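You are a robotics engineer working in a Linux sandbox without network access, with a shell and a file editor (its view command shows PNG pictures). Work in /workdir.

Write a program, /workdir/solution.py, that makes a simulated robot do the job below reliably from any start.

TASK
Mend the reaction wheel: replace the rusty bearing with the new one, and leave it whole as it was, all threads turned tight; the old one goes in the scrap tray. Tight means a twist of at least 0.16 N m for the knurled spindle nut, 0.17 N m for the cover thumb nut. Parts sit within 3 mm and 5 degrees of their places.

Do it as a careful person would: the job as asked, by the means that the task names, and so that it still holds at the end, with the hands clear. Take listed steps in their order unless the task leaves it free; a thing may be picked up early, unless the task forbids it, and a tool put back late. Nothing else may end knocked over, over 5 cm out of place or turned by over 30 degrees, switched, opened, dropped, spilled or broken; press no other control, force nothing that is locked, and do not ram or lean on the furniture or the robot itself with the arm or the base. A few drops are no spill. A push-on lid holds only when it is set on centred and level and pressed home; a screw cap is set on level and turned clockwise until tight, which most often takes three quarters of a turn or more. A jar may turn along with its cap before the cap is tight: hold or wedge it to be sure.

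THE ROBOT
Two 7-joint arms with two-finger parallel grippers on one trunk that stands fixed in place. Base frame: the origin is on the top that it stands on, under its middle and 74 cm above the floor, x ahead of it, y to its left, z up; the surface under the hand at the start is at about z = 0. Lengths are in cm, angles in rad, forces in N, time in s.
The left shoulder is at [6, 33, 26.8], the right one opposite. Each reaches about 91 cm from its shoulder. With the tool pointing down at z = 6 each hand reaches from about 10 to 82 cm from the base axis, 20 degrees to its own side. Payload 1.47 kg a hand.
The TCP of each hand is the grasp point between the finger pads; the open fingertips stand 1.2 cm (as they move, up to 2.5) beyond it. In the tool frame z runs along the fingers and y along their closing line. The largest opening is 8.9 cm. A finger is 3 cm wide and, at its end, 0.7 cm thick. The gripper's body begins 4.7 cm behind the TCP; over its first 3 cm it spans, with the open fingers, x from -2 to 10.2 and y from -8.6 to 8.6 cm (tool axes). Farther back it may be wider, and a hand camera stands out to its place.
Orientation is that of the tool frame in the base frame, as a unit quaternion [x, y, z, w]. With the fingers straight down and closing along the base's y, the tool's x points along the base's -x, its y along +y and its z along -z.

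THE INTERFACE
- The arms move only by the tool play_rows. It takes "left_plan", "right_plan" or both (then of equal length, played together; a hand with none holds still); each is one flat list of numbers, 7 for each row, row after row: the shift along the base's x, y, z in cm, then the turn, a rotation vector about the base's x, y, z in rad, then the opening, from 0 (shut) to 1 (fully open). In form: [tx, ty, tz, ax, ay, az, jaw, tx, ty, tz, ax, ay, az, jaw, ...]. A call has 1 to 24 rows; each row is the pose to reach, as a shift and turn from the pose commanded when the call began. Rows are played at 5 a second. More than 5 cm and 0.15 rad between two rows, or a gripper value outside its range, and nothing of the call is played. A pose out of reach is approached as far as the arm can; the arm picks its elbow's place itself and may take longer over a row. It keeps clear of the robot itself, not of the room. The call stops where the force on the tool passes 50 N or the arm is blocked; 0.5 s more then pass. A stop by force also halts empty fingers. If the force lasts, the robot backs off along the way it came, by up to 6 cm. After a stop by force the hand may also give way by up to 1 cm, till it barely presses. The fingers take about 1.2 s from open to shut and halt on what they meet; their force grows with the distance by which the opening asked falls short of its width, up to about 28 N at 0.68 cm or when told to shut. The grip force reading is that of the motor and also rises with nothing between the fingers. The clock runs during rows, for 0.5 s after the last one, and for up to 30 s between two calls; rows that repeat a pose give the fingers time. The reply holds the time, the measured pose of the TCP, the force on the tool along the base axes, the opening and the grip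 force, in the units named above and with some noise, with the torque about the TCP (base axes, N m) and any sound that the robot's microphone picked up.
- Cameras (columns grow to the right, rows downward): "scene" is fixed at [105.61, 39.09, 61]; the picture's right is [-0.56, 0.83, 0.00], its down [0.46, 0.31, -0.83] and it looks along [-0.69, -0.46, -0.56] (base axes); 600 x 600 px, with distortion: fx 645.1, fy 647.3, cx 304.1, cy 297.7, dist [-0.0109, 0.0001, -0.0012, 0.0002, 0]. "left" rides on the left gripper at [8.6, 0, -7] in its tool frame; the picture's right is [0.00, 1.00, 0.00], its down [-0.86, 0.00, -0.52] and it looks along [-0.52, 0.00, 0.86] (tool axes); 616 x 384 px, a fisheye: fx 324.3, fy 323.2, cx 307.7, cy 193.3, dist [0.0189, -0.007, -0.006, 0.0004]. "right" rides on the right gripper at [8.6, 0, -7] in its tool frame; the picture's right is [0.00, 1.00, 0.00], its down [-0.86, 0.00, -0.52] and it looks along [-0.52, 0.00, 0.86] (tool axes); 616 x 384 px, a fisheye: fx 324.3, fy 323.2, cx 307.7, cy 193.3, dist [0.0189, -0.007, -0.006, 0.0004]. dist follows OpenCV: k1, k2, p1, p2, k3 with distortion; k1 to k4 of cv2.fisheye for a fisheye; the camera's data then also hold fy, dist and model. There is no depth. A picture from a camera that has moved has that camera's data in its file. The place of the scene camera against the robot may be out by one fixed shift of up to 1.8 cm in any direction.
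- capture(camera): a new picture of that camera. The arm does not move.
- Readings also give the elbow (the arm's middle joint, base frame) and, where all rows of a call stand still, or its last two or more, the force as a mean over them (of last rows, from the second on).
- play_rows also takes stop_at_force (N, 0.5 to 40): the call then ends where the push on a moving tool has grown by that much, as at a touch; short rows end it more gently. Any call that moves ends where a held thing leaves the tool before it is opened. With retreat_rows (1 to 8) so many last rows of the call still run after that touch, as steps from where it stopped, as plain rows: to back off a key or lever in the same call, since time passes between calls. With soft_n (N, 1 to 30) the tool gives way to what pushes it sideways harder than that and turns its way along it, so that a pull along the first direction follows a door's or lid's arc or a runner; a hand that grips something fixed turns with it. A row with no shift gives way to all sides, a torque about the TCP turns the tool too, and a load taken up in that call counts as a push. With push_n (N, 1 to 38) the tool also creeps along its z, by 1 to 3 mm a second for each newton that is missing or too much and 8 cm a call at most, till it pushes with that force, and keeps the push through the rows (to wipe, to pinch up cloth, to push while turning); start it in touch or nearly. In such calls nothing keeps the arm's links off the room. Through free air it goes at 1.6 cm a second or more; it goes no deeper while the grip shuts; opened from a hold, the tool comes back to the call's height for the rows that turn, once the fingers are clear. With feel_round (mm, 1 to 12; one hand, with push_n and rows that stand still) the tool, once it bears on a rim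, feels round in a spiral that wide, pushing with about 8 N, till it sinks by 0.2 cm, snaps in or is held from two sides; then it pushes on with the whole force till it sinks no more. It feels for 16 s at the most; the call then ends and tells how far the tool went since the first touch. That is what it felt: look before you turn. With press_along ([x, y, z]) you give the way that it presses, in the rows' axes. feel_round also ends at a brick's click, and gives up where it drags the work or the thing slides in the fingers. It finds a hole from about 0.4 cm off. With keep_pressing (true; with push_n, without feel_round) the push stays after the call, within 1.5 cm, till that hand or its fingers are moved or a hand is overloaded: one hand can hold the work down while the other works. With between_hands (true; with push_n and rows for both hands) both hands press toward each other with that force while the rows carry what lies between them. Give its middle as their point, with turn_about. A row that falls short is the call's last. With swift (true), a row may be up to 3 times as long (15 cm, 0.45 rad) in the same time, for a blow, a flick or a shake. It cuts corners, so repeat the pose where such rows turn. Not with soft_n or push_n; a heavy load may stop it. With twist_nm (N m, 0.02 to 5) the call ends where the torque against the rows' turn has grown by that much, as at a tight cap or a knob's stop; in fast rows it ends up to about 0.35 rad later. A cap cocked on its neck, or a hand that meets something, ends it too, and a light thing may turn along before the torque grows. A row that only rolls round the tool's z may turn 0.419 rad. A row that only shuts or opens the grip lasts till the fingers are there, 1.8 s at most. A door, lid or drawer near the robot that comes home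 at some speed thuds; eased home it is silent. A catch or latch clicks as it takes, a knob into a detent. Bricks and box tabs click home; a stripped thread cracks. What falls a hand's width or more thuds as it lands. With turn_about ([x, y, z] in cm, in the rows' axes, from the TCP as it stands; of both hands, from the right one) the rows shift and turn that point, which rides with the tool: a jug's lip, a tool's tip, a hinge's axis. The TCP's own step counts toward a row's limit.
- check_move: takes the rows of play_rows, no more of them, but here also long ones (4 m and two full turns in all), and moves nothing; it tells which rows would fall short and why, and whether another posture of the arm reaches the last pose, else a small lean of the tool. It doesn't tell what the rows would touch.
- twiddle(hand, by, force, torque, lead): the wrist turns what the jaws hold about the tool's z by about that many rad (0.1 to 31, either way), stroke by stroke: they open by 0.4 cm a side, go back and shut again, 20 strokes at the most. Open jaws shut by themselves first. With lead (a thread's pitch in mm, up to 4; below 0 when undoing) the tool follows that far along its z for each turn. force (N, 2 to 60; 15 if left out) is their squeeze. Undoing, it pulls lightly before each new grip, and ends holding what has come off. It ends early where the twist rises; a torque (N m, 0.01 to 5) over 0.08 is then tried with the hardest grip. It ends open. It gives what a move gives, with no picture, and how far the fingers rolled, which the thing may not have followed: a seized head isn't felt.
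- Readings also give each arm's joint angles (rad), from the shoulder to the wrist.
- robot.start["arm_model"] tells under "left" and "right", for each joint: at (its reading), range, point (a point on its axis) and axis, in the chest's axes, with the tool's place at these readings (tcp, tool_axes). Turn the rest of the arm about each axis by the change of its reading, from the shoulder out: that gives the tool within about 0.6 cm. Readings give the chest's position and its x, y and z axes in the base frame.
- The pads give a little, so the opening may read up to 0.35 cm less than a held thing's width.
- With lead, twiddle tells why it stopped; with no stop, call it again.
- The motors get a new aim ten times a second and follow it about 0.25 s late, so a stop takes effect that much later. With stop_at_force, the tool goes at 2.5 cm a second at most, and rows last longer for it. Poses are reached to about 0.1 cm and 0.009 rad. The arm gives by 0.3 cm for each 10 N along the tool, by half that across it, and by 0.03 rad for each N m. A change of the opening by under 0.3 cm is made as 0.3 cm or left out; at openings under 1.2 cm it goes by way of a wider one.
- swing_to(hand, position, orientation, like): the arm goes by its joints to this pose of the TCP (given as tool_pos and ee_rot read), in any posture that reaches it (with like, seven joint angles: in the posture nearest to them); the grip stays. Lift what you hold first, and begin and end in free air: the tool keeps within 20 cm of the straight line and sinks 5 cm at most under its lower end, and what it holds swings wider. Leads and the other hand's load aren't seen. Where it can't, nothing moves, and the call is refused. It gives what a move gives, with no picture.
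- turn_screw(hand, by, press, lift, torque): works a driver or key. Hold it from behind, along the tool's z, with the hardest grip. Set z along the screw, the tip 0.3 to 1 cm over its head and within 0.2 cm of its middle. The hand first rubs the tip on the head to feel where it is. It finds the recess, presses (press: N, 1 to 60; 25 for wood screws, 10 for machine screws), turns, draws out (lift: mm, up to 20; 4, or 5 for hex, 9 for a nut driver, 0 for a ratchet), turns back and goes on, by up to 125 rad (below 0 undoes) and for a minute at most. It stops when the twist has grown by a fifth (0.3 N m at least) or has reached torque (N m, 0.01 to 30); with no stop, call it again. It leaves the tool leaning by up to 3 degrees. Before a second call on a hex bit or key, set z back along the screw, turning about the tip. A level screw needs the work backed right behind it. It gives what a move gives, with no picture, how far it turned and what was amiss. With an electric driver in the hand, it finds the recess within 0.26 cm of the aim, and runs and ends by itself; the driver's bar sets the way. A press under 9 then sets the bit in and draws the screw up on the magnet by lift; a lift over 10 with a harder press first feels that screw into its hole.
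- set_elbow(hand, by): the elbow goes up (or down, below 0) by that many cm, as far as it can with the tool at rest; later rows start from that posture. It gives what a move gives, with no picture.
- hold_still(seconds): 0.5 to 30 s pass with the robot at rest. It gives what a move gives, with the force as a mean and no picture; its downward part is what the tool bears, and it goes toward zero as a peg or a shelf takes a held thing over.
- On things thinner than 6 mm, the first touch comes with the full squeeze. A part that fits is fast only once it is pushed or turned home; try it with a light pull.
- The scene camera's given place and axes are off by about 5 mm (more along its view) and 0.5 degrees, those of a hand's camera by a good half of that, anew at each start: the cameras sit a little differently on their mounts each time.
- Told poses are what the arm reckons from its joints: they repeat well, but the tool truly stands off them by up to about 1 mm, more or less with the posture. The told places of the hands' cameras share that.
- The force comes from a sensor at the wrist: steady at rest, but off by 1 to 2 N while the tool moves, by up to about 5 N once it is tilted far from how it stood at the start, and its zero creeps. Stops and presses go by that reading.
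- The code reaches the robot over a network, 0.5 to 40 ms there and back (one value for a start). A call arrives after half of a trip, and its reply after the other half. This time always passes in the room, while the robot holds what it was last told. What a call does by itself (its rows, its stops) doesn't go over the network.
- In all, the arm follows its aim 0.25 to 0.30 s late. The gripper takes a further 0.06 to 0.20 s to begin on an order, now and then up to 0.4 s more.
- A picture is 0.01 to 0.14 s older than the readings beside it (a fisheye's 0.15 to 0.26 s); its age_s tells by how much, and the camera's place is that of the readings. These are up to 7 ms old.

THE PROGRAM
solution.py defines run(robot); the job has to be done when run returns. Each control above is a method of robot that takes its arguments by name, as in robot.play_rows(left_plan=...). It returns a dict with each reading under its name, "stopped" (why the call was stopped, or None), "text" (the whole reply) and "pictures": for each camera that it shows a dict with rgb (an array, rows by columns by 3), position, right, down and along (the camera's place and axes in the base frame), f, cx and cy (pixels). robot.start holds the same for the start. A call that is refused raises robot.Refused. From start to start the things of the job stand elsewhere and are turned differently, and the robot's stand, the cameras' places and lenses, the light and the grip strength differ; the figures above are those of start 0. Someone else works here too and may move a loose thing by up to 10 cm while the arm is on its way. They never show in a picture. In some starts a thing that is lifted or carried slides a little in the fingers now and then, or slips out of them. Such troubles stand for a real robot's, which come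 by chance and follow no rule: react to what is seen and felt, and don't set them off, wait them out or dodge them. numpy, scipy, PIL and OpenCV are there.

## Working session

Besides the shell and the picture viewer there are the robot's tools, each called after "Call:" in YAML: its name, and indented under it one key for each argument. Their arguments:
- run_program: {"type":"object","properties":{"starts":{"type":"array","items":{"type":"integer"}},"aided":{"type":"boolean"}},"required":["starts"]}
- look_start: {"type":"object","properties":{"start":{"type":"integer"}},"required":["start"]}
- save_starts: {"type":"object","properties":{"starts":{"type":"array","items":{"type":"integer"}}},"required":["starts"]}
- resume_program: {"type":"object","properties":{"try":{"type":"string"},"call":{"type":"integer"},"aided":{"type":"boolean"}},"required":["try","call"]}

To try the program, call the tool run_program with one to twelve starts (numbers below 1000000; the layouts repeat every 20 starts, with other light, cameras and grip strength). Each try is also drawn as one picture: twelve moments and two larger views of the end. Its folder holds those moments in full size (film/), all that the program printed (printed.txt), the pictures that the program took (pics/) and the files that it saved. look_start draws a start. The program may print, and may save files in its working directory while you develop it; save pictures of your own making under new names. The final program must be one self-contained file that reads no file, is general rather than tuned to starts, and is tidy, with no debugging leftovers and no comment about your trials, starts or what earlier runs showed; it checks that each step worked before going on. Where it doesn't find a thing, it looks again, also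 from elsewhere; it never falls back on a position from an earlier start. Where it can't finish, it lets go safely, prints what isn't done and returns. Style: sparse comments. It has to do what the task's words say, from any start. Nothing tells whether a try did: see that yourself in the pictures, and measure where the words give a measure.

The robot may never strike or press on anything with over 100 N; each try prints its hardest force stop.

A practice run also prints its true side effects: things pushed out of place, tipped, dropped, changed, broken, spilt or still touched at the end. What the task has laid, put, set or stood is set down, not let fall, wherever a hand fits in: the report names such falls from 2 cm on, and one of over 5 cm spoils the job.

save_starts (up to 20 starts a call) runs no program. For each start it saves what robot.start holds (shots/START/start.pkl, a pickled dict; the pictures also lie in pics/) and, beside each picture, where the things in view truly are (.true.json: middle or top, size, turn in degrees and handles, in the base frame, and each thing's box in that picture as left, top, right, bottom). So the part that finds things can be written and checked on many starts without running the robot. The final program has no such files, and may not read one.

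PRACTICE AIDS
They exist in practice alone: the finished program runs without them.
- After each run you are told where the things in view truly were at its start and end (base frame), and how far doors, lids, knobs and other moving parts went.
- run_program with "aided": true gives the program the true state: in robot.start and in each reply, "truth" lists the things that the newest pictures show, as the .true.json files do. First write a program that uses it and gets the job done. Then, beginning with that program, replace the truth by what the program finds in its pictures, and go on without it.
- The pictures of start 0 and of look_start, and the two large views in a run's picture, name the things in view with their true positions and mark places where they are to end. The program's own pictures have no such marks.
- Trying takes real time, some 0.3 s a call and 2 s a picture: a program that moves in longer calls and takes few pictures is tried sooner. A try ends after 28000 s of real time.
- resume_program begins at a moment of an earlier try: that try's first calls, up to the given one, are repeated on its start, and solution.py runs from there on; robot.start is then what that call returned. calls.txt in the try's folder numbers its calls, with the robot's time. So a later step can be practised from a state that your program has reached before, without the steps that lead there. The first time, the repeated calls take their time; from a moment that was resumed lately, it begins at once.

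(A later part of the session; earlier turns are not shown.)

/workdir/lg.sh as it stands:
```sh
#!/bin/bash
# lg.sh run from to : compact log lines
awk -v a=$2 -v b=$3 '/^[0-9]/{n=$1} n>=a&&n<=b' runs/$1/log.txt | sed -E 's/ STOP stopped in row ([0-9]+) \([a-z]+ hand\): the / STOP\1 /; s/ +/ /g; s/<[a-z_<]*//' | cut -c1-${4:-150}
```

Call:
run_program:
  starts: [300,301,302,303,304,305,306,307,308,312,313,317]
  aided: true

```text
start 300: the program ran to its end; ended at 231 s after 260 calls; force stops 0; side effects: none; picture: runs/037_start300/film.png
truly, at the start (base frame, cm): new bearing middle [66.8, 2.5, 0.7], turned -43.0 degrees; domed wheel cover middle [55.5, 3.7, 6.9], turned -180.0 degrees; cover thumb nut middle [62.3, 3.7, 6.6], turned -180.0 degrees; cover thumb nut middle [48.7, 3.7, 6.6], turned -180.0 degrees; scrap top [29.2, -13.7, 0.4], turned -144.0 degrees; leaflet middle [65.1, -21.0, 13.3], turned -167.0 degrees; scrap tray middle [29.2, -13.7, 1.3], turned -144.0 degrees
truly, at the end (base frame, cm): new bearing middle [66.8, 2.5, 0.7], turned -43.0 degrees; domed wheel cover middle [55.5, 3.7, 6.9], turned -180.0 degrees; cover thumb nut middle [62.3, 3.7, 6.6], turned -180.0 degrees; cover thumb nut middle [55.9, 18.1, 1.2], turned 73.0 degrees; scrap top [29.2, -13.7, 0.4], turned -144.0 degrees; wiring chart middle [55.5, -53.6, 13.3], turned 0.0 degrees
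the thumb nut slipped out of the fingers
no way to get the hand there
no way to get the hand there
no way to get the hand there
no way to get the hand there
no way to get the hand there
no way to get the hand there
no way to get the hand there
no way to get the hand there
no way to get the hand there
no way to get the hand there
no way to get the hand there
no way to get the hand there
Stopped: giving up on the thumb nut. Not done: take off the thumb nut; take off the cover; take off the spindle nut; take off the flywheel; lay the rusty bearing in the tray; fit the new bearing; fit the flywheel; fit the spindle nut; fit the cover; fit the thumb nut; fit the thumb nut; check that the first thumb nut is still tight.

start 301: the program ran to its end; ended at 1657 s after 1037 calls; force stops 0; side effects: none; picture: runs/037_start301/film.png
truly, at the start (base frame, cm): new bearing middle [54.2, 34.7, 0.7], turned 31.0 degrees; domed wheel cover middle [29.6, 20.6, 6.9], turned -135.0 degrees; cover thumb nut middle [34.4, 25.5, 6.6], turned -135.0 degrees; cover thumb nut middle [24.7, 15.8, 6.6], turned -135.0 degrees; scrap top [14.6, -3.8, 0.4], turned -162.0 degrees; leaflet middle [52.5, 10.0, 13.3], turned -127.0 degrees; wiring chart middle [70.1, -19.9, 13.3], turned 45.0 degrees; scrap tray middle [14.6, -3.8, 1.3], turned -162.0 degrees
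truly, at the end (base frame, cm): domed wheel cover middle [29.6, 20.6, 6.9], turned -135.0 degrees; cover thumb nut middle [34.4, 25.5, 6.6], turned -94.0 degrees; cover thumb nut middle [24.7, 15.8, 6.6], turned -20.0 degrees; rusty bearing middle [14.5, -3.5, 1.1], turned -166.0 degrees; scrap top [14.6, -3.8, 0.4], turned -162.0 degrees
the thumb nut slipped out of the fingers
the cover slipped out of the fingers
the spindle nut slipped out of the fingers
the new bearing slipped out of the fingers
the flywheel slipped out of the fingers
the spindle nut slipped out of the fingers
the cover slipped out of the fingers
the thumb nut slipped out of the fingers
the thumb nut slipped out of the fingers
The wheel is mended and the rusty bearing lies in the tray.

start 302: the program ran to its end; ended at 1694 s after 1166 calls; force stops 0; side effects: none; picture: runs/037_start302/film.png
truly, at the start (base frame, cm): new bearing middle [25.8, 5.3, 0.7], turned 6.0 degrees; domed wheel cover middle [44.5, -3.7, 6.9], turned 0.0 degrees; cover thumb nut middle [37.7, -3.7, 6.6], turned 0.0 degrees; cover thumb nut middle [51.3, -3.7, 6.6], turned 0.0 degrees; scrap top [76.0, -8.7, 0.4], turned 1.0 degrees; leaflet middle [56.4, 26.5, 13.3], turned -4.0 degrees
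truly, at the end (base frame, cm): new bearing middle [44.5, -3.7, 3.7], turned -19.0 degrees; domed wheel cover middle [44.5, -3.7, 6.9], turned 0.0 degrees; cover thumb nut middle [37.7, -3.7, 6.6], turned -51.0 degrees; cover thumb nut middle [51.3, -3.7, 6.6], turned 161.0 degrees; rusty bearing middle [76.1, -8.9, 1.1], turned -36.0 degrees; scrap top [75.9, -8.7, 0.4], turned 1.0 degrees; wiring chart middle [44.5, 53.6, 13.3], turned 180.0 degrees
the thumb nut slipped out of the fingers
the thumb nut slipped out of the fingers
the fingers met something at the thumb nut
the cover slipped out of the fingers
the flywheel slipped out of the fingers
the new bearing slipped out of the fingers
the spindle nut slipped out of the fingers
the cover slipped out of the fingers
the thumb nut slipped out of the fingers
The wheel is mended and the rusty bearing lies in the tray.

start 303: the program ran to its end; ended at 1577 s after 923 calls; force stops 0; side effects: none; picture: runs/037_start303/film.png
truly, at the start (base frame, cm): new bearing middle [21.1, 26.2, 0.7], turned -132.0 degrees; domed wheel cover middle [21.3, 10.5, 6.9], turned -90.0 degrees; cover thumb nut middle [21.3, 17.3, 6.6], turned -90.0 degrees; cover thumb nut middle [21.3, 3.7, 6.6], turned -90.0 degrees; scrap top [18.8, -22.1, 0.4], turned -84.0 degrees; leaflet middle [51.4, 1.7, 13.3], turned -92.0 degrees; wiring chart middle [78.6, 10.5, 13.3], turned 90.0 degrees
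truly, at the end (base frame, cm): new bearing middle [21.3, 10.5, 3.7], turned -120.0 degrees; brass flywheel middle [21.2, 10.5, 4.7], turned -87.0 degrees; domed wheel cover middle [21.4, 10.4, 6.9], turned -90.0 degrees; knurled spindle nut middle [21.3, 10.5, 7.0], turned 23.0 degrees; cover thumb nut middle [21.3, 17.3, 6.6], turned 10.0 degrees; cover thumb nut middle [21.3, 3.7, 6.6], turned -26.0 degrees; rusty bearing middle [18.9, -22.2, 1.1], turned -40.0 degrees; scrap top [18.8, -22.1, 0.4], turned -84.0 degrees
the thumb nut slipped out of the fingers
the cover slipped out of the fingers
the rusty bearing slipped out of the fingers
the flywheel slipped out of the fingers
the fingers missed the spindle nut
the cover slipped out of the fingers
the thumb nut slipped out of the fingers
The wheel is mended and the rusty bearing lies in the tray.

start 304: the program ran to its end; ended at 1500 s after 943 calls; force stops 0; side effects: none; picture: runs/037_start304/film.png
truly, at the start (base frame, cm): new bearing middle [35.6, 26.0, 0.7], turned -25.0 degrees; domed wheel cover middle [29.6, 13.6, 6.9], turned -135.0 degrees; cover thumb nut middle [34.4, 18.4, 6.6], turned -135.0 degrees; cover thumb nut middle [24.7, 8.8, 6.6], turned -135.0 degrees; scrap top [17.0, -7.5, 0.4], turned -158.0 degrees; leaflet middle [51.5, 1.9, 13.3], turned -137.0 degrees
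truly, at the end (base frame, cm): domed wheel cover middle [29.6, 13.6, 6.9], turned -135.0 degrees; cover thumb nut middle [34.4, 18.4, 6.6], turned -113.0 degrees; cover thumb nut middle [24.7, 8.8, 6.6], turned -174.0 degrees; rusty bearing middle [17.0, -7.4, 1.1], turned -93.0 degrees; scrap top [16.9, -7.5, 0.4], turned -158.0 degrees
the cover slipped out of the fingers
the spindle nut slipped out of the fingers
the flywheel slipped out of the fingers
the fingers missed the flywheel
the rusty bearing slipped out of the fingers
the spindle nut slipped out of the fingers
the cover slipped out of the fingers
the thumb nut slipped out of the fingers
the thumb nut slipped out of the fingers
The wheel is mended and the rusty bearing lies in the tray.

start 305: the program ran to its end; ended at 184 s after 118 calls; force stops 0; side effects: none; picture: runs/037_start305/film.png
truly, at the start (base frame, cm): new bearing middle [36.8, 18.9, 0.7], turned -25.0 degrees; domed wheel cover middle [26.3, 15.5, 6.9], turned -90.0 degrees; cover thumb nut middle [26.3, 22.3, 6.6], turned -90.0 degrees; cover thumb nut middle [26.3, 8.7, 6.6], turned -90.0 degrees; scrap top [23.4, -18.5, 0.4], turned -62.0 degrees; leaflet middle [54.5, 20.7, 13.3], turned -94.0 degrees; scrap tray middle [23.4, -18.5, 1.3], turned -62.0 degrees
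truly, at the end (base frame, cm): new bearing middle [36.8, 18.9, 0.7], turned -25.0 degrees; domed wheel cover middle [26.3, 15.5, 6.9], turned -90.0 degrees; cover thumb nut middle [26.3, 22.3, 6.6], turned -90.0 degrees; cover thumb nut middle [27.1, -12.3, 1.2], turned 0.0 degrees; scrap top [23.4, -18.5, 0.4], turned -62.0 degrees
the thumb nut slipped out of the fingers
the thumb nut lies so that the hand cannot take it
the thumb nut lies so that the hand cannot take it
the thumb nut lies so that the hand cannot take it
the thumb nut lies so that the hand cannot take it
the thumb nut lies so that the hand cannot take it
the thumb nut lies so that the hand cannot take it
the thumb nut lies so that the hand cannot take it
the thumb nut lies so that the hand cannot take it
the thumb nut lies so that the hand cannot take it
the thumb nut lies so that the hand cannot take it
the thumb nut lies so that the hand cannot take it
Stopped: giving up on the thumb nut. Not done: take off the thumb nut; take off the thumb nut; take off the cover; take off the spindle nut; take off the flywheel; lay the rusty bearing in the tray; fit the new bearing; fit the flywheel; fit the spindle nut; fit the cover; fit the thumb nut; fit the thumb nut; check that the first thumb nut is still tight.

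start 306: the program ran to its end; ended at 1850 s after 1601 calls; force stops 0; side effects: none; picture: runs/037_start306/film.png
truly, at the start (base frame, cm): new bearing middle [47.2, 33.7, 0.7], turned 105.0 degrees; domed wheel cover middle [33.1, 17.1, 6.9], turned -135.0 degrees; cover thumb nut middle [37.9, 21.9, 6.6], turned -135.0 degrees; cover thumb nut middle [28.3, 12.3, 6.6], turned -135.0 degrees; scrap top [20.6, -3.9, 0.4], turned -75.0 degrees; leaflet middle [45.9, -7.7, 13.3], turned -133.0 degrees; scrap tray middle [20.6, -3.9, 1.3], turned -75.0 degrees
truly, at the end (base frame, cm): domed wheel cover middle [33.1, 17.1, 6.9], turned -135.0 degrees; cover thumb nut middle [44.3, 20.8, 1.2], turned 7.0 degrees; cover thumb nut middle [28.3, 12.3, 6.6], turned -165.0 degrees; rusty bearing middle [20.8, -3.9, 1.1], turned 162.0 degrees; scrap top [20.6, -3.9, 0.4], turned -75.0 degrees
the thumb nut slipped out of the fingers
the thumb nut slipped out of the fingers
something lies where the cover was to go
something lies where the cover was to go
something lies where the cover was to go
something lies where the cover was to go
the cover slipped out of the fingers
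the spindle nut slipped out of the fingers
the spindle nut slipped out of the fingers
the rusty bearing slipped out of the fingers
the new bearing slipped out of the fingers
the spindle nut slipped out of the fingers
the cover slipped out of the fingers
the thumb nut slipped out of the fingers
the thumb nut cannot be taken upright
the thumb nut slipped out of the fingers
the thumb nut lies so that the hand cannot take it
the thumb nut lies so that the hand cannot take it
the thumb nut lies so that the hand cannot take it
the thumb nut lies so that the hand cannot take it
the thumb nut lies so that the hand cannot take it
the thumb nut lies so that the hand cannot take it
the thumb nut lies so that the hand cannot take it
the thumb nut lies so that the hand cannot take it
the thumb nut lies so that the hand cannot take it
Stopped: giving up on the thumb nut. Not done: fit the thumb nut; check that the first thumb nut is still tight.

start 307: the program ran to its end; ended at 929 s after 607 calls; force stops 7, the hardest at 60 N; side effects: none; picture: runs/037_start307/film.png
truly, at the start (base frame, cm): new bearing middle [20.0, -13.2, 0.7], turned -2.0 degrees; domed wheel cover middle [8.7, -10.5, 6.9], turned 90.0 degrees; cover thumb nut middle [8.7, -17.3, 6.6], turned 90.0 degrees; cover thumb nut middle [8.7, -3.7, 6.6], turned 90.0 degrees; scrap top [11.4, 12.7, 0.4], turned -145.0 degrees
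truly, at the end (base frame, cm): new bearing middle [4.3, 50.1, 1.6], turned -65.0 degrees; brass flywheel middle [29.4, -48.5, 1.6], turned -12.0 degrees; domed wheel cover middle [31.1, -23.4, 1.7], turned 21.0 degrees; knurled spindle nut middle [30.7, -7.8, 0.8], turned 120.0 degrees; cover thumb nut middle [20.7, 3.5, 1.0], turned 109.0 degrees; cover thumb nut middle [23.3, -4.2, 1.0], turned -141.0 degrees; rusty bearing middle [11.7, 12.5, 1.1], turned 159.0 degrees; scrap top [11.4, 12.7, 0.4], turned -145.0 degrees
the cover slipped out of the fingers
the spindle nut slipped out of the fingers
the flywheel slipped out of the fingers
the new bearing slipped out of the fingers
the new bearing slipped out of the fingers
row 1 steps farther than a row can; nothing moved
the new bearing lies so that the hand cannot take it
the new bearing lies so that the hand cannot take it
the new bearing lies so that the hand cannot take it
the new bearing lies so that the hand cannot take it
the new bearing lies so that the hand cannot take it
the new bearing lies so that the hand cannot take it
the new bearing lies so that the hand cannot take it
the new bearing lies so that the hand cannot take it
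the new bearing lies so that the hand cannot take it
Stopped: giving up on the new bearing. Not done: fit the new bearing; fit the flywheel; fit the spindle nut; fit the cover; fit the thumb nut; fit the thumb nut; check that the first thumb nut is still tight.

start 308: the program ran to its end; ended at 352 s after 214 calls; force stops 0; side effects: none; picture: runs/037_start308/film.png
truly, at the start (base frame, cm): new bearing middle [72.3, 11.2, 0.7], turned -71.0 degrees; domed wheel cover middle [55.5, 3.7, 6.9], turned -180.0 degrees; cover thumb nut middle [62.3, 3.7, 6.6], turned -180.0 degrees; cover thumb nut middle [48.7, 3.7, 6.6], turned -180.0 degrees; scrap top [33.2, 4.7, 0.4], turned 161.0 degrees; leaflet middle [65.6, -19.1, 13.3], turned -164.0 degrees; scrap tray middle [33.2, 4.7, 1.3], turned 161.0 degrees; wiring chart middle [55.5, -53.6, 13.3], turned 0.0 degrees
truly, at the end (base frame, cm): new bearing middle [72.3, 11.2, 0.7], turned -71.0 degrees; domed wheel cover middle [55.5, 3.7, 6.9], turned -180.0 degrees; cover thumb nut middle [76.4, 28.5, 1.2], turned 30.0 degrees; cover thumb nut middle [55.5, 18.4, 1.0], turned -122.0 degrees; scrap top [33.2, 4.7, 0.4], turned 161.0 degrees; wiring chart middle [55.5, -53.6, 13.3], turned 0.0 degrees
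the thumb nut slipped out of the fingers
the thumb nut slipped out of the fingers
the thumb nut lies so that the hand cannot take it
the thumb nut lies so that the hand cannot take it
the thumb nut lies so that the hand cannot take it
the thumb nut lies so that the hand cannot take it
the thumb nut lies so that the hand cannot take it
the thumb nut lies so that the hand cannot take it
the thumb nut lies so that the hand cannot take it
the thumb nut lies so that the hand cannot take it
the thumb nut lies so that the hand cannot take it
the thumb nut lies so that the hand cannot take it
the thumb nut lies so that the hand cannot take it
Stopped: giving up on the thumb nut. Not done: take off the thumb nut; take off the cover; take off the spindle nut; take off the flywheel; lay the rusty bearing in the tray; fit the new bearing; fit the flywheel; fit the spindle nut; fit the cover; fit the thumb nut; fit the thumb nut; check that the first thumb nut is still tight.

start 312: the program ran to its end; ended at 1436 s after 886 calls; force stops 0; side effects: none; picture: runs/037_start312/film.png
truly, at the start (base frame, cm): new bearing middle [61.8, 9.1, 0.7], turned 6.0 degrees; domed wheel cover middle [45.5, 3.7, 6.9], turned -180.0 degrees; cover thumb nut middle [52.3, 3.7, 6.6], turned -180.0 degrees; cover thumb nut middle [38.7, 3.7, 6.6], turned -180.0 degrees; scrap top [18.4, -8.5, 0.4], turned -159.0 degrees; leaflet middle [55.3, -16.4, 13.3], turned 178.0 degrees; scrap tray middle [18.4, -8.5, 1.3], turned -159.0 degrees
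truly, at the end (base frame, cm): domed wheel cover middle [45.5, 3.7, 6.9], turned 180.0 degrees; cover thumb nut middle [52.3, 3.7, 6.6], turned -68.0 degrees; cover thumb nut middle [38.7, 3.7, 6.6], turned -78.0 degrees; rusty bearing middle [18.3, -8.4, 1.1], turned 144.0 degrees; scrap top [18.4, -8.5, 0.4], turned -159.0 degrees; wiring chart middle [45.5, -53.6, 13.3], turned 0.0 degrees
the thumb nut slipped out of the fingers
the cover slipped out of the fingers
the spindle nut slipped out of the fingers
the flywheel slipped out of the fingers
the new bearing slipped out of the fingers
the flywheel slipped out of the fingers
the spindle nut slipped out of the fingers
the cover slipped out of the fingers
The wheel is mended and the rusty bearing lies in the tray.

start 313: the program ran to its end; ended at 2140 s after 1449 calls; force stops 0; side effects: none; picture: runs/037_start313/film.png
truly, at the start (base frame, cm): new bearing middle [29.6, 21.5, 0.7], turned -69.0 degrees; domed wheel cover middle [22.5, 13.6, 6.9], turned -135.0 degrees; cover thumb nut middle [27.3, 18.4, 6.6], turned -135.0 degrees; cover thumb nut middle [17.7, 8.8, 6.6], turned -135.0 degrees; scrap top [9.7, -17.4, 0.4], turned -150.0 degrees; leaflet middle [44.7, -3.1, 13.3], turned -146.0 degrees; wiring chart middle [63.0, -27.0, 13.3], turned 45.0 degrees
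truly, at the end (base frame, cm): domed wheel cover middle [22.5, 13.5, 6.9], turned -135.0 degrees; cover thumb nut middle [27.3, 18.4, 6.6], turned -98.0 degrees; cover thumb nut middle [17.7, 8.8, 6.6], turned -14.0 degrees; rusty bearing middle [9.7, -17.2, 1.1], turned 109.0 degrees; scrap top [9.7, -17.4, 0.4], turned -150.0 degrees
the thumb nut slipped out of the fingers
the spindle nut slipped out of the fingers
the flywheel slipped out of the fingers
the rusty bearing slipped out of the fingers
the fingers met something at the rusty bearing
the flywheel slipped out of the fingers
the spindle nut slipped out of the fingers
the fingers missed the spindle nut
the spindle nut was not found
the spindle nut was not found
the cover slipped out of the fingers
the thumb nut slipped out of the fingers
The wheel is mended and the rusty bearing lies in the tray.

start 317: the program ran to its end; ended at 1581 s after 1071 calls; force stops 0; side effects: none; picture: runs/037_start317/film.png
truly, at the start (base frame, cm): new bearing middle [38.5, 14.3, 0.7], turned -36.0 degrees; domed wheel cover middle [29.6, 20.6, 6.9], turned -135.0 degrees; cover thumb nut middle [34.4, 25.5, 6.6], turned -135.0 degrees; cover thumb nut middle [24.7, 15.8, 6.6], turned -135.0 degrees; scrap top [13.7, 8.2, 0.4], turned -180.0 degrees; leaflet middle [51.2, 4.6, 13.3], turned -133.0 degrees; scrap tray middle [13.7, 8.2, 1.3], turned -180.0 degrees
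truly, at the end (base frame, cm): domed wheel cover middle [29.6, 20.7, 6.9], turned -135.0 degrees; cover thumb nut middle [34.4, 25.5, 6.6], turned -15.0 degrees; cover thumb nut middle [24.7, 15.8, 6.6], turned -98.0 degrees; rusty bearing middle [13.9, 8.2, 1.1], turned -75.0 degrees; scrap top [13.7, 8.2, 0.4], turned -180.0 degrees
the thumb nut slipped out of the fingers
the cover slipped out of the fingers
something lies where the cover was to go
the spindle nut slipped out of the fingers
the flywheel slipped out of the fingers
the rusty bearing slipped out of the fingers
no clear way for the left arm to [38. 14. 10.]
the flywheel slipped out of the fingers
the flywheel slipped out of the fingers
the cover slipped out of the fingers
the thumb nut slipped out of the fingers
the thumb nut sticks
The wheel is mended and the rusty bearing lies in the tray.
```

```bash
cd /workdir; ./lg.sh 037_start300 85 130 220 | head -70
```

```text
85 144 l put_aside 18 [55.19 18.35 6.54] h-0.29 l0.004 F[0.0 0.1 -0.2] T[-0.03 0.01 0.00] w4.89 j0.05 e52 
 DROP thumb nut off row 15 at [54.75 17.48 6.55] from wheel 13.7
86 146 l put_aside 2 [55.19 18.35 6.54] h-0.29 l0.004 F[-0.0 -0.1 -0.1] T[-0.02 -0.03 0.01] w0.00 j0.05 e52 
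!!! the thumb nut slipped out of the fingers
87 147 l set_opening 1 [55.19 18.35 6.53] h-0.29 l0.004 F[-0.0 -0.1 -0.1] T[-0.01 0.00 0.00] w0.99 j0.05 e52 
88 151 l feel_to 17 stop_=14 [55.15 18.29 13.00] h-0.29 l0.002 F[0.2 0.0 -0.3] T[-0.02 0.05 0.00] w0.99 j0.04 e53 
89 153 l set_opening 1 [55.16 18.29 12.99] h-0.29 l0.002 F[0.3 0.0 -0.2] T[-0.03 0.02 0.00] w8.88 j0.04 e53 
91 158 l travel 20 [55.19 18.32 17.97] h1.61 l0.000 F[0.4 -0.0 -0.2] T[-0.01 0.06 -0.01] w8.88 j1.90 e54 
92 159 l pause hold [55.19 18.32 17.97] h1.61 l0.000 F[0.3 -0.1 -0.3] T[-0.01 0.04 -0.01] w8.88 j1.90 e54 
95 161 l travel 8 [55.21 18.40 17.95] h-0.29 l0.004 F[0.3 -0.0 -0.2] T[-0.01 0.11 -0.01] w8.88 j0.03 e54 
96 162 l pause hold [55.21 18.39 17.96] h-0.29 l0.004 F[0.5 0.1 -0.1] T[-0.02 0.07 -0.01] w8.88 j0.03 e54 
99 164 l travel 8 [55.21 18.30 17.98] h-2.19 l0.004 F[0.3 -0.1 -0.3] T[0.03 0.06 0.00] w8.88 j-1.84 e54 
100 165 l pause hold [55.21 18.31 17.98] h-2.19 l0.004 F[0.2 -0.2 -0.3] T[-0.02 0.06 0.00] w8.88 j-1.84 e54 
 sight thumb nut shot 18 span 0.4 NONE err [-13.43 0.12 0.00] yaw -180.0 tilt 0 BAD
 fallen thumb nut shot 18 n 3 span 16 at [57.51 14.43 0.29] tilt 0 sup 0.57 err [0.21 0.13 -0.71] yaw -118.0 tilt 180 BAD
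103 170 l travel 8 [57.53 14.42 9.30] h-2.05 l0.002 F[0.3 -0.1 -0.5] T[0.00 0.03 0.00] w8.88 j-1.59 e51 
104 171 l pause hold [57.53 14.41 9.31] h-2.05 l0.004 F[0.2 -0.0 -0.2] T[0.02 0.02 0.00] w8.88 j-1.59 e51 
107 173 l travel 8 [57.54 14.40 9.30] h-0.34 l0.004 F[0.1 0.2 -0.3] T[-0.04 0.03 -0.01] w8.88 j0.01 e51 
108 174 l pause hold [57.54 14.41 9.29] h-0.34 l0.004 F[0.1 0.1 -0.2] T[-0.02 0.03 -0.02] w8.88 j0.01 e51 
111 176 l travel 8 [57.51 14.44 9.23] h1.35 l0.003 F[0.2 -0.0 -0.2] T[0.02 0.04 0.00] w8.88 j1.60 e51 
112 178 l pause hold [57.51 14.43 9.24] h1.35 l0.003 F[0.1 -0.2 -0.2] T[-0.03 0.05 0.00] w8.88 j1.60 e51 
 fallen thumb nut shot 21 n 3 span 2.36 at [57.53 14.38 1.00] tilt 180 sup 0.48 err [0.23 0.08 0.00] yaw -118.0 tilt 180
116 182 l travel 8 [57.71 15.43 9.99] h1.46 l0.497 F[0.1 -0.1 -0.2] T[-0.10 0.02 0.00] w8.88 j1.15 e51 
117 184 l set_opening 1 [57.67 15.44 9.96] h1.46 l0.498 F[-0.1 0.3 -0.3] T[-0.10 -0.03 0.03] w3.57 j1.14 e51 
118 185 l settle 3 [57.63 15.50 6.74] h1.46 l0.498 F[-0.1 0.1 -0.2] T[-0.06 0.01 0.00] w3.57 j1.09 e50 
119 187 l feel_to 9 stop_=7 [57.68 15.47 3.00] h1.45 l0.498 F[-0.1 0.1 0.0] T[-0.04 0.00 0.01] w3.57 j1.03 e48 
120 189 l close_on 2 [57.68 15.46 3.00] h1.45 l0.498 F[-0.1 0.1 -0.0] T[-0.06 0.02 0.00] w2.37 j1.03 e48 
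121 190 l lift 2 [57.61 15.53 6.38] h1.46 l0.498 F[-0.2 0.2 -0.5] T[-0.06 -0.02 0.01] w2.37 j1.08 e50 
124 195 l travel 22 [54.38 18.52 6.02] h-0.29 l0.895 F[-0.2 -0.1 -0.2] T[-0.04 0.00 -0.03] w2.37 j1.11 e38 
125 196 l lay_down 1 [54.38 18.52 6.02] h-0.29 l0.895 F[0.0 0.2 -0.5] T[-0.03 -0.05 -0.01] w2.37 j1.11 e38 
126 198 l feel_to 7 stop_=5 [54.38 18.52 3.18] h-0.29 l0.897 F[-0.1 0.2 -0.4] T[-0.06 -0.03 -0.03] w2.37 j1.11 e36 
127 199 l feel_to 12 stop_=3.5 [54.43 18.52 2.82] h-0.29 l0.895 F[0.0 -0.4 0.0] T[-0.01 -0.03 0.01] w2.37 j1.11 e35 STOP5 force on the tool changed 
128 200 l set_opening 1 [54.43 18.52 2.81] h-0.29 l0.895 F[0.1 -0.0 -0.2] T[-0.05 -0.05 -0.02] w3.96 j1.11 e35 
129 202 l let_go 7 [54.39 18.61 9.82] h-0.30 l0.899 F[-0.2 -0.1 -0.2] T[-0.04 -0.02 -0.01] w3.96 j1.12 e42 
```

```bash
cd /workdir && ./lg.sh 037_start305 80 130 200 | head -50; echo; ./lg.sh 037_start308 170 230 200 | head -50
```

```text
80 136 l held_down 18 [26.31 8.68 9.48] h1.73 l0.003 F[-0.4 1.2 -0.1] T[-0.14 -0.04 -0.01] w2.42 j2.38 e55 
81 138 l feel_to 4 stop_=5 [26.31 8.61 10.28] h1.73 l0.003 F[-0.1 0.4 -0.1] T[-0.06 -0.03 0.00] w2.42 j2.38 e55 
82 138 l feel_to 1 stop_=14 [26.28 8.62 10.37] h1.73 l0.000 F[-0.2 0.3 -0.2] T[-0.05 -0.03 0.00] w2.42 j2.38 e55 
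83 139 l lift 1 [26.24 8.67 11.51] h1.73 l0.000 F[-0.1 0.8 -0.6] T[-0.12 -0.03 -0.01] w2.42 j2.37 e55 
86 142 l put_aside 8 [27.46 4.73 11.32] h0.70 l0.004 F[-0.4 0.8 0.2] T[-0.12 -0.06 0.00] w4.87 j1.50 e56 
 DROP thumb nut off row 5 at [27.13 5.73 11.35] from wheel 9.7
87 143 l put_aside 2 [27.46 4.74 11.32] h0.70 l0.004 F[-0.4 0.8 0.1] T[-0.13 -0.05 0.00] w0.00 j1.50 e56 
!!! the thumb nut slipped out of the fingers
88 145 l set_opening 1 [27.46 4.74 11.32] h0.70 l0.004 F[-0.4 0.8 0.2] T[-0.12 -0.04 0.00] w1.01 j1.50 e56 
89 146 l feel_to 5 stop_=14 [27.42 4.77 12.95] h0.70 l0.006 F[-0.2 0.9 -0.7] T[-0.14 -0.04 -0.01] w1.01 j1.48 e56 
90 148 l set_opening 1 [27.43 4.77 12.94] h0.70 l0.006 F[-0.1 0.9 -0.6] T[-0.14 -0.03 -0.01] w8.89 j1.48 e56 
92 150 l travel 8 [27.47 4.76 18.01] h0.98 l0.004 F[-0.5 0.8 -0.2] T[-0.12 -0.06 0.00] w8.89 j1.72 e55 
93 151 l pause hold [27.47 4.76 18.01] h0.98 l0.004 F[-0.5 0.8 -0.1] T[-0.10 -0.05 0.00] w8.89 j1.72 e55 
96 153 l travel 8 [27.47 4.78 17.98] h-0.92 l0.004 F[-0.3 0.9 0.0] T[-0.14 -0.06 0.00] w8.89 j-0.08 e56 
97 154 l pause hold [27.47 4.78 17.98] h-0.92 l0.003 F[-0.2 0.9 0.0] T[-0.13 -0.04 0.00] w8.89 j-0.08 e56 
100 157 l travel 8 [27.45 4.77 18.00] h-2.82 l0.002 F[-0.4 0.8 -0.2] T[-0.11 -0.04 0.01] w8.89 j-1.88 e56 
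101 158 l pause hold [27.45 4.77 17.99] h-2.82 l0.002 F[-0.2 0.8 -0.3] T[-0.11 -0.03 0.01] w8.89 j-1.88 e56 
 sight thumb nut shot 18 span 0.4 NONE err [-0.01 -13.67 0.00] yaw -90.0 tilt 0 BAD
 fallen thumb nut shot 18 n 3 span 16 at [27.14 -12.34 1.20] tilt 90 sup 0.59 err [0.04 -0.04 0.00] yaw 0.0 tilt 90
104 165 l travel 10 [27.15 -12.39 10.20] h-2.83 l0.003 F[0.1 0.6 -0.6] T[-0.17 -0.02 0.00] w8.89 j-1.68 e53 
105 166 l pause hold [27.15 -12.38 10.21] h-2.83 l0.004 F[-0.1 1.1 -0.1] T[-0.17 -0.01 0.00] w8.89 j-1.68 e53 
108 168 l travel 8 [27.14 -12.39 10.19] h-1.14 l0.002 F[-0.2 0.7 0.0] T[-0.07 -0.06 -0.01] w8.89 j-0.04 e53 
109 169 l pause hold [27.14 -12.39 10.19] h-1.14 l0.003 F[-0.2 0.6 0.0] T[-0.07 -0.03 -0.01] w8.89 j-0.04 e53 
112 172 l travel 8 [27.14 -12.39 10.16] h0.57 l0.002 F[-0.4 1.1 -0.1] T[-0.17 -0.06 -0.01] w8.89 j1.60 e53 
113 173 l pause hold [27.14 -12.39 10.17] h0.57 l0.002 F[-0.4 1.2 -0.1] T[-0.16 -0.05 0.00] w8.89 j1.60 e53 
 fallen thumb nut shot 21 n 3 span 2.36 at [27.09 -12.32 1.20] tilt 90 sup 0.40 err [-0.01 -0.02 0.00] yaw 0.0 tilt 90
!!! the thumb nut lies so that the hand cannot take it
115 178 l feel_to 7 stop_=14 [27.10 -12.32 13.01] h0.57 l0.002 F[-0.3 1.2 -0.1] T[-0.17 -0.05 -0.01] w8.89 j1.62 e54 
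!!! the thumb nut lies so that the hand cannot take it
!!! the thumb nut lies so that the hand cannot take it
!!! the thumb nut lies so that the hand cannot take it
!!! the thumb nut lies so that the hand cannot take it
!!! the thumb nut lies so that the hand cannot take it
!!! the thumb nut lies so that the hand cannot take it
!!! the thumb nut lies so that the hand cannot take it
!!! the thumb nut lies so that the hand cannot take it
!!! the thumb nut lies so that the hand cannot take it
!!! the thumb nut lies so that the hand cannot take it
!!! Stopped: giving up on the thumb nut. Not done: take off the thumb nut; take off the thumb nut; take off the cover; take off the spindle nut; take off the flywheel; lay the rusty bearing in the tra
117 184 l travel><withdraw 24 [28.88 52.31 37.96] h0.70 l0.003 F[-0.2 1.0 -0.3] T[-0.16 -0.02 0.01] w8.89 j1.07 e38 
118 184 l travel><withdraw 1 [28.90 52.28 37.96] h0.70 l0.004 F[-0.3 1.1 -0.1] T[-0.15 -0.05 0.00] w8.89 j1.07 e38 
END calls 118 real 241 cpu 21

171 298 l put_aside 11 [55.25 10.70 11.32] h0.90 l0.009 F[-1.0 0.2 0.2] T[-0.03 -0.14 0.01] w4.84 j1.22 e52 
 DROP thumb nut off row 8 at [56.78 9.19 12.95] from wheel 5.5
172 300 l put_aside 2 [55.24 10.70 11.37] h0.90 l0.009 F[-0.4 0.2 0.3] T[-0.03 -0.04 0.01] w0.00 j1.22 e52 
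!!! the thumb nut slipped out of the fingers
173 301 l set_opening 1 [55.23 10.70 11.36] h0.90 l0.009 F[-0.4 0.2 0.3] T[-0.04 -0.05 0.02] w0.99 j1.22 e52 
174 302 l feel_to 5 stop_=14 [55.22 10.71 12.98] h0.90 l0.009 F[-0.6 0.5 0.1] T[-0.07 -0.07 0.01] w0.99 j1.23 e52 
175 304 l set_opening 1 [55.24 10.69 13.00] h0.90 l0.009 F[-0.6 0.4 0.1] T[-0.04 -0.08 0.01] w8.89 j1.23 e52 
177 307 l travel 10 [55.23 10.69 18.00] h1.47 l0.004 F[-0.6 0.3 0.1] T[-0.02 -0.09 0.00] w8.89 j1.81 e53 
178 308 l pause hold [55.23 10.70 18.01] h1.47 l0.004 F[-0.5 0.3 0.2] T[-0.06 -0.06 0.01] w8.89 j1.81 e53 
181 310 l travel 8 [55.25 10.67 17.98] h-0.43 l0.004 F[-0.5 0.3 -0.1] T[-0.01 -0.06 0.01] w8.89 j-0.04 e53 
182 311 l pause hold [55.25 10.67 17.98] h-0.43 l0.004 F[-0.5 0.3 -0.0] T[-0.06 -0.04 0.01] w8.89 j-0.04 e53 
185 314 l travel 8 [55.28 10.69 17.98] h-2.33 l0.002 F[-0.5 0.5 0.1] T[-0.04 -0.11 0.01] w8.89 j-1.91 e53 
186 314 l pause hold [55.27 10.69 17.98] h-2.33 l0.002 F[-0.6 0.4 0.1] T[-0.08 -0.08 0.01] w8.89 j-1.90 e53 
 sight thumb nut shot 27 span 0.4 NONE err [6.75 -14.57 5.60] yaw -122.0 tilt 0 BAD
 fallen thumb nut shot 27 n 3 span 16 NONE err [-0.26 -7.70 0.00] yaw -122.0 tilt 0 BAD
 sight thumb nut shot 27 span 16 NONE err [-0.26 -7.70 0.00] yaw -122.0 tilt 0 BAD
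189 320 l travel 7 [55.18 10.72 28.00] h-2.33 l0.002 F[-0.6 0.5 0.1] T[-0.07 -0.09 0.01] w8.89 j-1.90 e54 
190 321 l pause hold [55.18 10.72 28.00] h-2.33 l0.002 F[-0.6 0.5 0.1] T[-0.08 -0.06 0.01] w8.89 j-1.90 e54 
193 323 l travel 8 [55.21 10.73 27.97] h-0.43 l0.004 F[-0.7 0.3 0.1] T[-0.05 -0.08 0.01] w8.89 j-0.02 e54 
194 324 l pause hold [55.20 10.73 27.97] h-0.43 l0.004 F[-0.6 0.4 0.1] T[-0.06 -0.07 0.01] w8.89 j-0.02 e54 
197 327 l travel 8 [55.17 10.67 27.97] h1.47 l0.009 F[-0.5 0.4 0.1] T[-0.07 -0.08 0.01] w8.89 j1.87 e54 
198 328 l pause hold [55.17 10.68 27.97] h1.47 l0.009 F[-0.5 0.2 0.1] T[-0.03 -0.04 0.01] w8.89 j1.87 e54 
 sight thumb nut shot 30 span 0.4 NONE err [6.75 -14.57 5.60] yaw -122.0 tilt 0 BAD
 fallen thumb nut shot 30 n 3 span 28 at [76.88 28.63 0.96] tilt 42 sup 0.46 err [0.48 0.13 -0.24] yaw 30.0 tilt 90 BAD
201 334 l travel 10 [71.88 28.94 9.94] h1.64 l0.004 F[-0.2 0.6 -0.4] T[-0.01 -0.04 0.01] w8.89 j1.56 e43 
202 336 l pause hold [71.87 28.93 9.95] h1.64 l0.004 F[-0.5 0.3 -0.0] T[-0.05 -0.04 0.01] w8.89 j1.56 e43 
205 338 l travel 8 [71.89 28.90 9.93] h-0.06 l0.007 F[-0.6 0.3 0.1] T[-0.06 -0.04 0.01] w8.89 j-0.01 e43 
206 339 l pause hold [71.89 28.91 9.93] h-0.06 l0.007 F[-0.6 0.4 -0.0] T[-0.05 -0.08 0.02] w8.89 j-0.01 e43 
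209 341 l travel 8 [71.93 28.90 9.97] h-1.76 l0.004 F[-0.6 0.3 0.2] T[-0.04 -0.07 0.02] w8.89 j-1.59 e43 
210 342 l pause hold [71.94 28.92 9.98] h-1.76 l0.004 F[-0.4 0.3 0.0] T[-0.04 -0.04 0.01] w8.89 j-1.59 e43 
 fallen thumb nut shot 33 n 3 span 2.36 at [76.38 28.64 1.20] tilt 90 sup 0.42 err [-0.02 0.14 0.00] yaw 30.0 tilt 90
!!! the thumb nut lies so that the hand cannot take it
212 347 l feel_to 8 stop_=14 [71.90 28.96 13.04] h-1.76 l0.004 F[-0.6 0.5 -0.1] T[-0.08 -0.09 0.02] w8.89 j-1.59 e44 
!!! the thumb nut lies so that the hand cannot take it
!!! the thumb nut lies so that the hand cannot take it
!!! the thumb nut lies so that the hand cannot take it
!!! the thumb nut lies so that the hand cannot take it
!!! the thumb nut lies so that the hand cannot take it
!!! the thumb nut lies so that the hand cannot take it
!!! the thumb nut lies so that the hand cannot take it
!!! the thumb nut lies so that the hand cannot take it
!!! the thumb nut lies so that the hand cannot take it
!!! the thumb nut lies so that the hand cannot take it
!!! Stopped: giving up on the thumb nut. Not done: take off the thumb nut; take off the cover; take off the spindle nut; take off the flywheel; lay the rusty bearing in the tray; fit the new bearing; 
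214 352 l travel><withdraw 21 [28.91 52.28 37.99] h0.70 l0.006 F[-0.9 0.4 0.1] T[-0.08 -0.05 0.01] w8.89 j0.04 e54 
END calls 214 real 446 cpu 30
```

```bash
cd /workdir && ./lg.sh 037_start300 129 165 260 | cut -c1-260| head -50; echo; grep -n "fallen\|laid\|DROP\|!!!\|STEP" runs/037_start306/log.txt | cut -c1-170 | tail -60
```

```text
129 202 l let_go 7 [54.39 18.61 9.82] h-0.30 l0.899 F[-0.2 -0.1 -0.2] T[-0.04 -0.02 -0.01] w3.96 j1.12 e42 
131 205 l travel 9 [54.43 18.49 9.84] h-0.29 l0.004 F[-0.3 -0.2 0.3] T[0.00 0.02 0.00] w3.96 j2.48 e38 
132 206 l tend_elbow set_ by=25 [54.48 18.53 9.84] h-0.29 l0.006 F[0.0 -0.1 -0.2] T[0.00 0.02 -0.01] w3.96 j2.88 e43 REACH 
133 check can_follow left hand would fall short: row 9, 10, 11, 12, 13, 14, 15, 16, 17 (row 9: joint 6, 7 at its end (1 is at the shoulder); short by 0.3 cm and 0.157 rad; another posture of the arm reaches the last pose)
134 check can_follow left hand would fall short: row 9, 10, 11, 12, 13, 14, 15, 16, 17 (row 9: joint 6, 7 at its end (1 is at the shoulder); short by 0.3 cm and 0.157 rad; another posture of the arm reaches the last pose)
135 check can_follow left hand would fall short: row 5, 6, 7, 8, 9, 10 (row 5: joint 6, 7 at its end (1 is at the shoulder); short by 0.1 cm and 0.314 rad; another posture of the arm reaches the last pose)
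136 check can_follow left hand would fall short: row 7, 8, 9, 10 (row 7: joint 6, 7 at its end (1 is at the shoulder); short by 0.2 cm and 0.384 rad; another posture of the arm reaches the last pose)
137 check can_follow left hand would fall short: row 5, 6, 7, 8, 9, 10 (row 5: joint 6, 7 at its end (1 is at the shoulder); short by 0.1 cm and 0.314 rad; another posture of the arm reaches the last pose)
138 check can_follow left hand would fall short: row 7, 8, 9, 10 (row 7: joint 6, 7 at its end (1 is at the shoulder); short by 0.2 cm and 0.384 rad; another posture of the arm reaches the last pose)
139 check can_follow left hand would fall short: row 7, 8, 9, 10, 11, 12, 13, 14, 15 (row 7: joint 6, 7 at its end (1 is at the shoulder); short by 0.3 cm and 0.157 rad; another posture of the arm reaches the last pose)
140 check can_follow left hand would fall short: row 7, 8, 9, 10, 11, 12, 13, 14, 15 (row 7: joint 6, 7 at its end (1 is at the shoulder); short by 0.3 cm and 0.157 rad; another posture of the arm reaches the last pose)
141 check can_follow left hand would fall short: row 8, 9, 10, 11, 12, 13, 14, 15, 16, 17, 18, 19 (row 8: joint 6, 7 at its end (1 is at the shoulder); short by 0.2 cm and 0.087 rad; another posture of the arm reaches the last pose)
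142 check can_follow left hand would fall short: row 8, 9, 10, 11, 12, 13, 14, 15, 16, 17, 18, 19 (row 8: joint 6, 7 at its end (1 is at the shoulder); short by 0.2 cm and 0.087 rad; another posture of the arm reaches the last pose)
143 check can_follow left hand would fall short: row 5, 6, 7, 8, 9, 10, 11 (row 5: joint 6, 7 at its end (1 is at the shoulder); short by 0.1 cm and 0.314 rad; another posture of the arm reaches the last pose)
144 check can_follow left hand would fall short: row 7, 8, 9, 10, 11 (row 7: joint 6, 7 at its end (1 is at the shoulder); short by 0.3 cm and 0.384 rad; another posture of the arm reaches the last pose)
145 check can_follow left hand would fall short: row 5, 6, 7, 8, 9, 10, 11 (row 5: joint 6, 7 at its end (1 is at the shoulder); short by 0.1 cm and 0.314 rad; another posture of the arm reaches the last pose)
146 check can_follow left hand would fall short: row 7, 8, 9, 10, 11 (row 7: joint 6, 7 at its end (1 is at the shoulder); short by 0.3 cm and 0.384 rad; another posture of the arm reaches the last pose)
147 check can_follow left hand would fall short: row 6, 7, 8, 9, 10, 11, 12, 13, 14, 15, 16, 17 (row 6: joint 6, 7 at its end (1 is at the shoulder); short by 0.2 cm and 0.087 rad; another posture of the arm reaches the last pose)
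148 check can_follow left hand would fall short: row 6, 7, 8, 9, 10, 11, 12, 13, 14, 15, 16, 17 (row 6: joint 6, 7 at its end (1 is at the shoulder); short by 0.2 cm and 0.087 rad; another posture of the arm reaches the last pose)
149 check can_follow left hand would fall short: row 8, 9, 10, 11, 12, 13, 14 (row 8: joint 6, 7 at its end (1 is at the shoulder); short by 0.2 cm and 0.07 rad; another posture of the arm reaches the last pose)
150 check can_follow left hand would fall short: row 8, 9, 10, 11, 12, 13, 14 (row 8: joint 6, 7 at its end (1 is at the shoulder); short by 0.2 cm and 0.07 rad; another posture of the arm reaches the last pose)
151 check can_follow left hand would fall short: row 5, 6, 7, 8, 9 (row 5: joint 6, 7 at its end (1 is at the shoulder); short by 0.1 cm and 0.314 rad; another posture of the arm reaches the last pose)
152 check can_follow left hand would fall short: row 7, 8, 9 (row 7: joint 6, 7 at its end (1 is at the shoulder); short by 0.3 cm and 0.367 rad; another posture of the arm reaches the last pose)
153 check can_follow left hand would fall short: row 5, 6, 7, 8, 9 (row 5: joint 6, 7 at its end (1 is at the shoulder); short by 0.1 cm and 0.314 rad; another posture of the arm reaches the last pose)
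154 check can_follow left hand would fall short: row 7, 8, 9 (row 7: joint 6, 7 at its end (1 is at the shoulder); short by 0.3 cm and 0.367 rad; another posture of the arm reaches the last pose)
155 check can_follow left hand would fall short: row 6, 7, 8, 9, 10, 11, 12 (row 6: joint 6, 7 at its end (1 is at the shoulder); short by 0.2 cm and 0.07 rad; another posture of the arm reaches the last pose)
156 check can_follow left hand would fall short: row 6, 7, 8, 9, 10, 11, 12 (row 6: joint 6, 7 at its end (1 is at the shoulder); short by 0.2 cm and 0.07 rad; another posture of the arm reaches the last pose)
158 209 l travel 5 [56.14 18.00 10.02] h-0.29 l0.004 F[0.1 -0.5 0.2] T[0.02 -0.01 0.00] w3.96 j2.85 e41 
159 210 l pause hold [56.12 18.00 10.01] h-0.29 l0.004 F[-0.2 -0.2 -0.1] T[0.00 0.00 -0.01] w3.96 j2.85 e41 
161 211 l tend_elbow set_ by=25 [56.14 18.00 10.03] h-0.29 l0.004 F[-0.1 -0.2 0.1] T[0.02 -0.01 -0.01] w3.96 j2.97 e41 REACH 
163 213 l travel 8 [56.09 18.04 10.01] h-1.99 l0.000 F[-0.2 -0.1 -0.3] T[-0.02 -0.02 0.00] w3.96 j1.19 e41 
164 214 l pause hold [56.09 18.04 10.00] h-1.99 l0.002 F[-0.0 -0.1 -0.4] T[-0.02 0.01 0.00] w3.96 j1.19 e41 
 fallen thumb nut shot 23 n 2 span 2.36 at [56.10 18.18 1.20] tilt 90 sup 0.41 err [0.20 0.08 0.00] yaw 73.0 tilt 90
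 laid thumb nut tilt 90 err [0.20 0.08 0.00] yaw 73.0 tilt 90
=== STEP put_aside thumb nut call 165 real 280 cpu 19

552:703 990 l travel<straighten<check_laid<p 9  [51.77 40.33 9.74] h0.16 l0.002 F[-0.5 0.3 -0.2] T[-0.04 -0.01 0.01] w4.35 j0.58 e49   
559:   fallen spindle nut shot 93 n 3 span 2.42 at [53.55 40.52 1.40] tilt 90 sup 0.39 err [-0.05 0.02 0.00] yaw 100.0 tilt 90
560:   laid spindle nut  tilt 90 err [-0.05 0.02 0.00] yaw 100.0 tilt 90
573:733 1030 l travel<straighten<check_laid<p 9  [51.95 40.38 9.78] h0.16 l0.006 F[-0.4 0.5 -0.6] T[-0.05 -0.04 0.01] w4.32 j0.47 e51   
574:734 1031 l pause<check_laid<put_aside<hol hold  [51.94 40.39 9.77] h0.16 l0.006 F[-0.2 0.4 -0.6] T[-0.02 -0.08 0.00] w4.32 j0.47 e51   
576:   laid spindle nut  tilt 0 err [0.03 0.03 -0.05] yaw 175.0 tilt 0
624:=== STEP put_on cover call 787 real 1281 cpu 85
639:   DROP cover on row 4 at [61.94 50.00 6.40] from wheel 43.8
641:!!! the cover slipped out of the fingers
651:   fallen cover shot 101 n 3 span 16 at [63.49 51.92 1.65] tilt 0 sup 0.55 err [0.09 -0.08 -0.05] yaw -160.0 tilt 0
658:   fallen cover shot 104 n 3 span 4.37 at [63.46 51.86 1.65] tilt 0 sup 0.48 err [0.06 -0.14 -0.05] yaw -160.0 tilt 0
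679:=== STEP put_on thumb nut call 856 real 1379 cpu 96
699:   fallen thumb nut shot 110 n 3 span 2.36 at [39.14 33.85 1.20] tilt 90 sup 0.46 err [0.04 -0.05 0.00] yaw 91.0 tilt 90
700:   laid thumb nut  tilt 90 err [0.04 -0.05 0.00] yaw 91.0 tilt 90
713:903 1295 l travel<straighten<check_laid<p 9  [59.80 23.78 9.76] h-0.17 l0.003 F[-0.3 0.7 -0.6] T[-0.09 0.00 0.00] w3.92 j-0.32 e49   
714:904 1296 l pause<check_laid<put_aside<hol hold  [59.79 23.77 9.76] h-0.17 l0.003 F[0.0 0.7 -0.6] T[-0.14 0.02 0.00] w3.92 j-0.32 e49   
716:   laid thumb nut  tilt 0 err [-0.01 -0.09 -0.00] yaw 125.0 tilt 0
767:=== STEP put_on thumb nut call 960 real 1611 cpu 101
780:978 1451 l travel<straighten<check_laid<p 9  [48.53 25.20 9.74] h-1.10 l0.000 F[-0.2 1.1 -0.5] T[-0.15 0.01 0.01] w3.97 j-0.94 e55   
781:979 1452 l pause<check_laid<put_aside<hol hold  [48.52 25.20 9.73] h-1.10 l0.002 F[-0.1 1.0 -0.6] T[-0.15 -0.02 0.01] w3.97 j-0.94 e55   
783:   laid thumb nut  tilt 0 err [-0.02 -0.11 -0.00] yaw -106.0 tilt 0
794:   DROP thumb nut on row 7 at [37.88 21.87 12.75] from wheel 6.8
796:!!! the thumb nut slipped out of the fingers
806:   fallen thumb nut shot 119 n 3 span 16 at [36.70 17.76 6.56] tilt 180 sup 0.58 err [-0.00 -0.14 -0.04] yaw 72.0 tilt 180
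813:   fallen thumb nut shot 122 n 3 span 2.36 at [36.71 17.78 6.56] tilt 180 sup 0.53 err [0.01 -0.12 -0.04] yaw 72.0 tilt 180
827:1040 1525 l travel<straighten<check_laid<p 9  [53.34 24.66 9.73] h-0.17 l0.000 F[-0.3 0.5 -0.1] T[-0.10 -0.01 0.01] w4.00 j2.44 e40   
857:   fallen thumb nut shot 124 n 2 span 2.36 at [54.87 24.56 1.20] tilt 90 sup 0.49 err [0.07 -0.04 0.00] yaw 81.0 tilt 90
858:   laid thumb nut  tilt 90 err [0.07 -0.04 0.00] yaw 81.0 tilt 90
900:   fallen thumb nut shot 126 n 2 span 2.36 at [50.07 23.79 1.20] tilt 90 sup 0.49 err [0.07 -0.11 0.00] yaw 79.0 tilt 90
901:   laid thumb nut  tilt 90 err [0.07 -0.11 0.00] yaw 79.0 tilt 90
943:   fallen thumb nut shot 128 n 2 span 2.36 at [50.04 23.77 1.20] tilt 90 sup 0.45 err [0.04 -0.03 0.00] yaw 78.0 tilt 90
944:   laid thumb nut  tilt 90 err [0.04 -0.03 0.00] yaw 78.0 tilt 90
989:   fallen thumb nut shot 130 n 2 span 2.36 at [50.07 23.71 1.20] tilt 90 sup 0.45 err [0.07 -0.09 0.00] yaw 78.0 tilt 90
990:   laid thumb nut  tilt 90 err [0.07 -0.09 0.00] yaw 78.0 tilt 90
1032:   fallen thumb nut shot 132 n 2 span 2.36 at [50.13 23.76 1.20] tilt 90 sup 0.46 err [0.13 -0.04 0.00] yaw 79.0 tilt 90
1033:   laid thumb nut  tilt 90 err [0.13 -0.04 0.00] yaw 79.0 tilt 90
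1075:   fallen thumb nut shot 134 n 2 span 2.36 at [50.03 23.82 1.20] tilt 90 sup 0.48 err [0.03 -0.08 0.00] yaw 78.0 tilt 90
1076:   laid thumb nut  tilt 90 err [0.03 -0.08 0.00] yaw 78.0 tilt 90
1118:   fallen thumb nut shot 136 n 2 span 2.36 at [50.04 23.74 1.20] tilt 90 sup 0.45 err [0.04 -0.06 0.00] yaw 78.0 tilt 90
1119:   laid thumb nut  tilt 90 err [0.04 -0.06 0.00] yaw 78.0 tilt 90
1120:!!! the thumb nut cannot be taken upright
1163:   fallen thumb nut shot 138 n 2 span 2.36 at [49.99 23.74 1.20] tilt 90 sup 0.50 err [-0.01 -0.06 0.00] yaw 78.0 tilt 90
1164:   laid thumb nut  tilt 90 err [-0.01 -0.06 0.00] yaw 78.0 tilt 90
1206:   fallen thumb nut shot 140 n 2 span 2.36 at [50.05 23.77 1.20] tilt 90 sup 0.48 err [0.05 -0.03 0.00] yaw 78.0 tilt 90
1207:   laid thumb nut  tilt 90 err [0.05 -0.03 0.00] yaw 78.0 tilt 90
1249:   fallen thumb nut shot 142 n 2 span 2.36 at [50.08 23.68 1.20] tilt 90 sup 0.46 err [0.08 -0.12 0.00] yaw 79.0 tilt 90
1250:   laid thumb nut  tilt 90 err [0.08 -0.12 0.00] yaw 79.0 tilt 90
1259:!!! the thumb nut slipped out of the fingers
1292:   fallen thumb nut shot 144 n 2 span 16 at [44.37 20.69 1.20] tilt 90 sup 0.47 err [0.07 -0.11 0.00] yaw 7.0 tilt 90
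1321:   fallen thumb nut shot 146 n 2 span 2.36 at [44.39 20.75 1.20] tilt 90 sup 0.54 err [0.09 -0.05 0.00] yaw 7.0 tilt 90
1322:!!! the thumb nut lies so that the hand cannot take it
1324:!!! the thumb nut lies so that the hand cannot take it
1325:!!! the thumb nut lies so that the hand cannot take it
1326:!!! the thumb nut lies so that the hand cannot take it
1327:!!! the thumb nut lies so that the hand cannot take it
1328:!!! the thumb nut lies so that the hand cannot take it
1329:!!! the thumb nut lies so that the hand cannot take it
1330:!!! the thumb nut lies so that the hand cannot take it
1331:!!! the thumb nut lies so that the hand cannot take it
1332:!!! Stopped: giving up on the thumb nut. Not done: fit the thumb nut; check that the first thumb nut is still tight.
```

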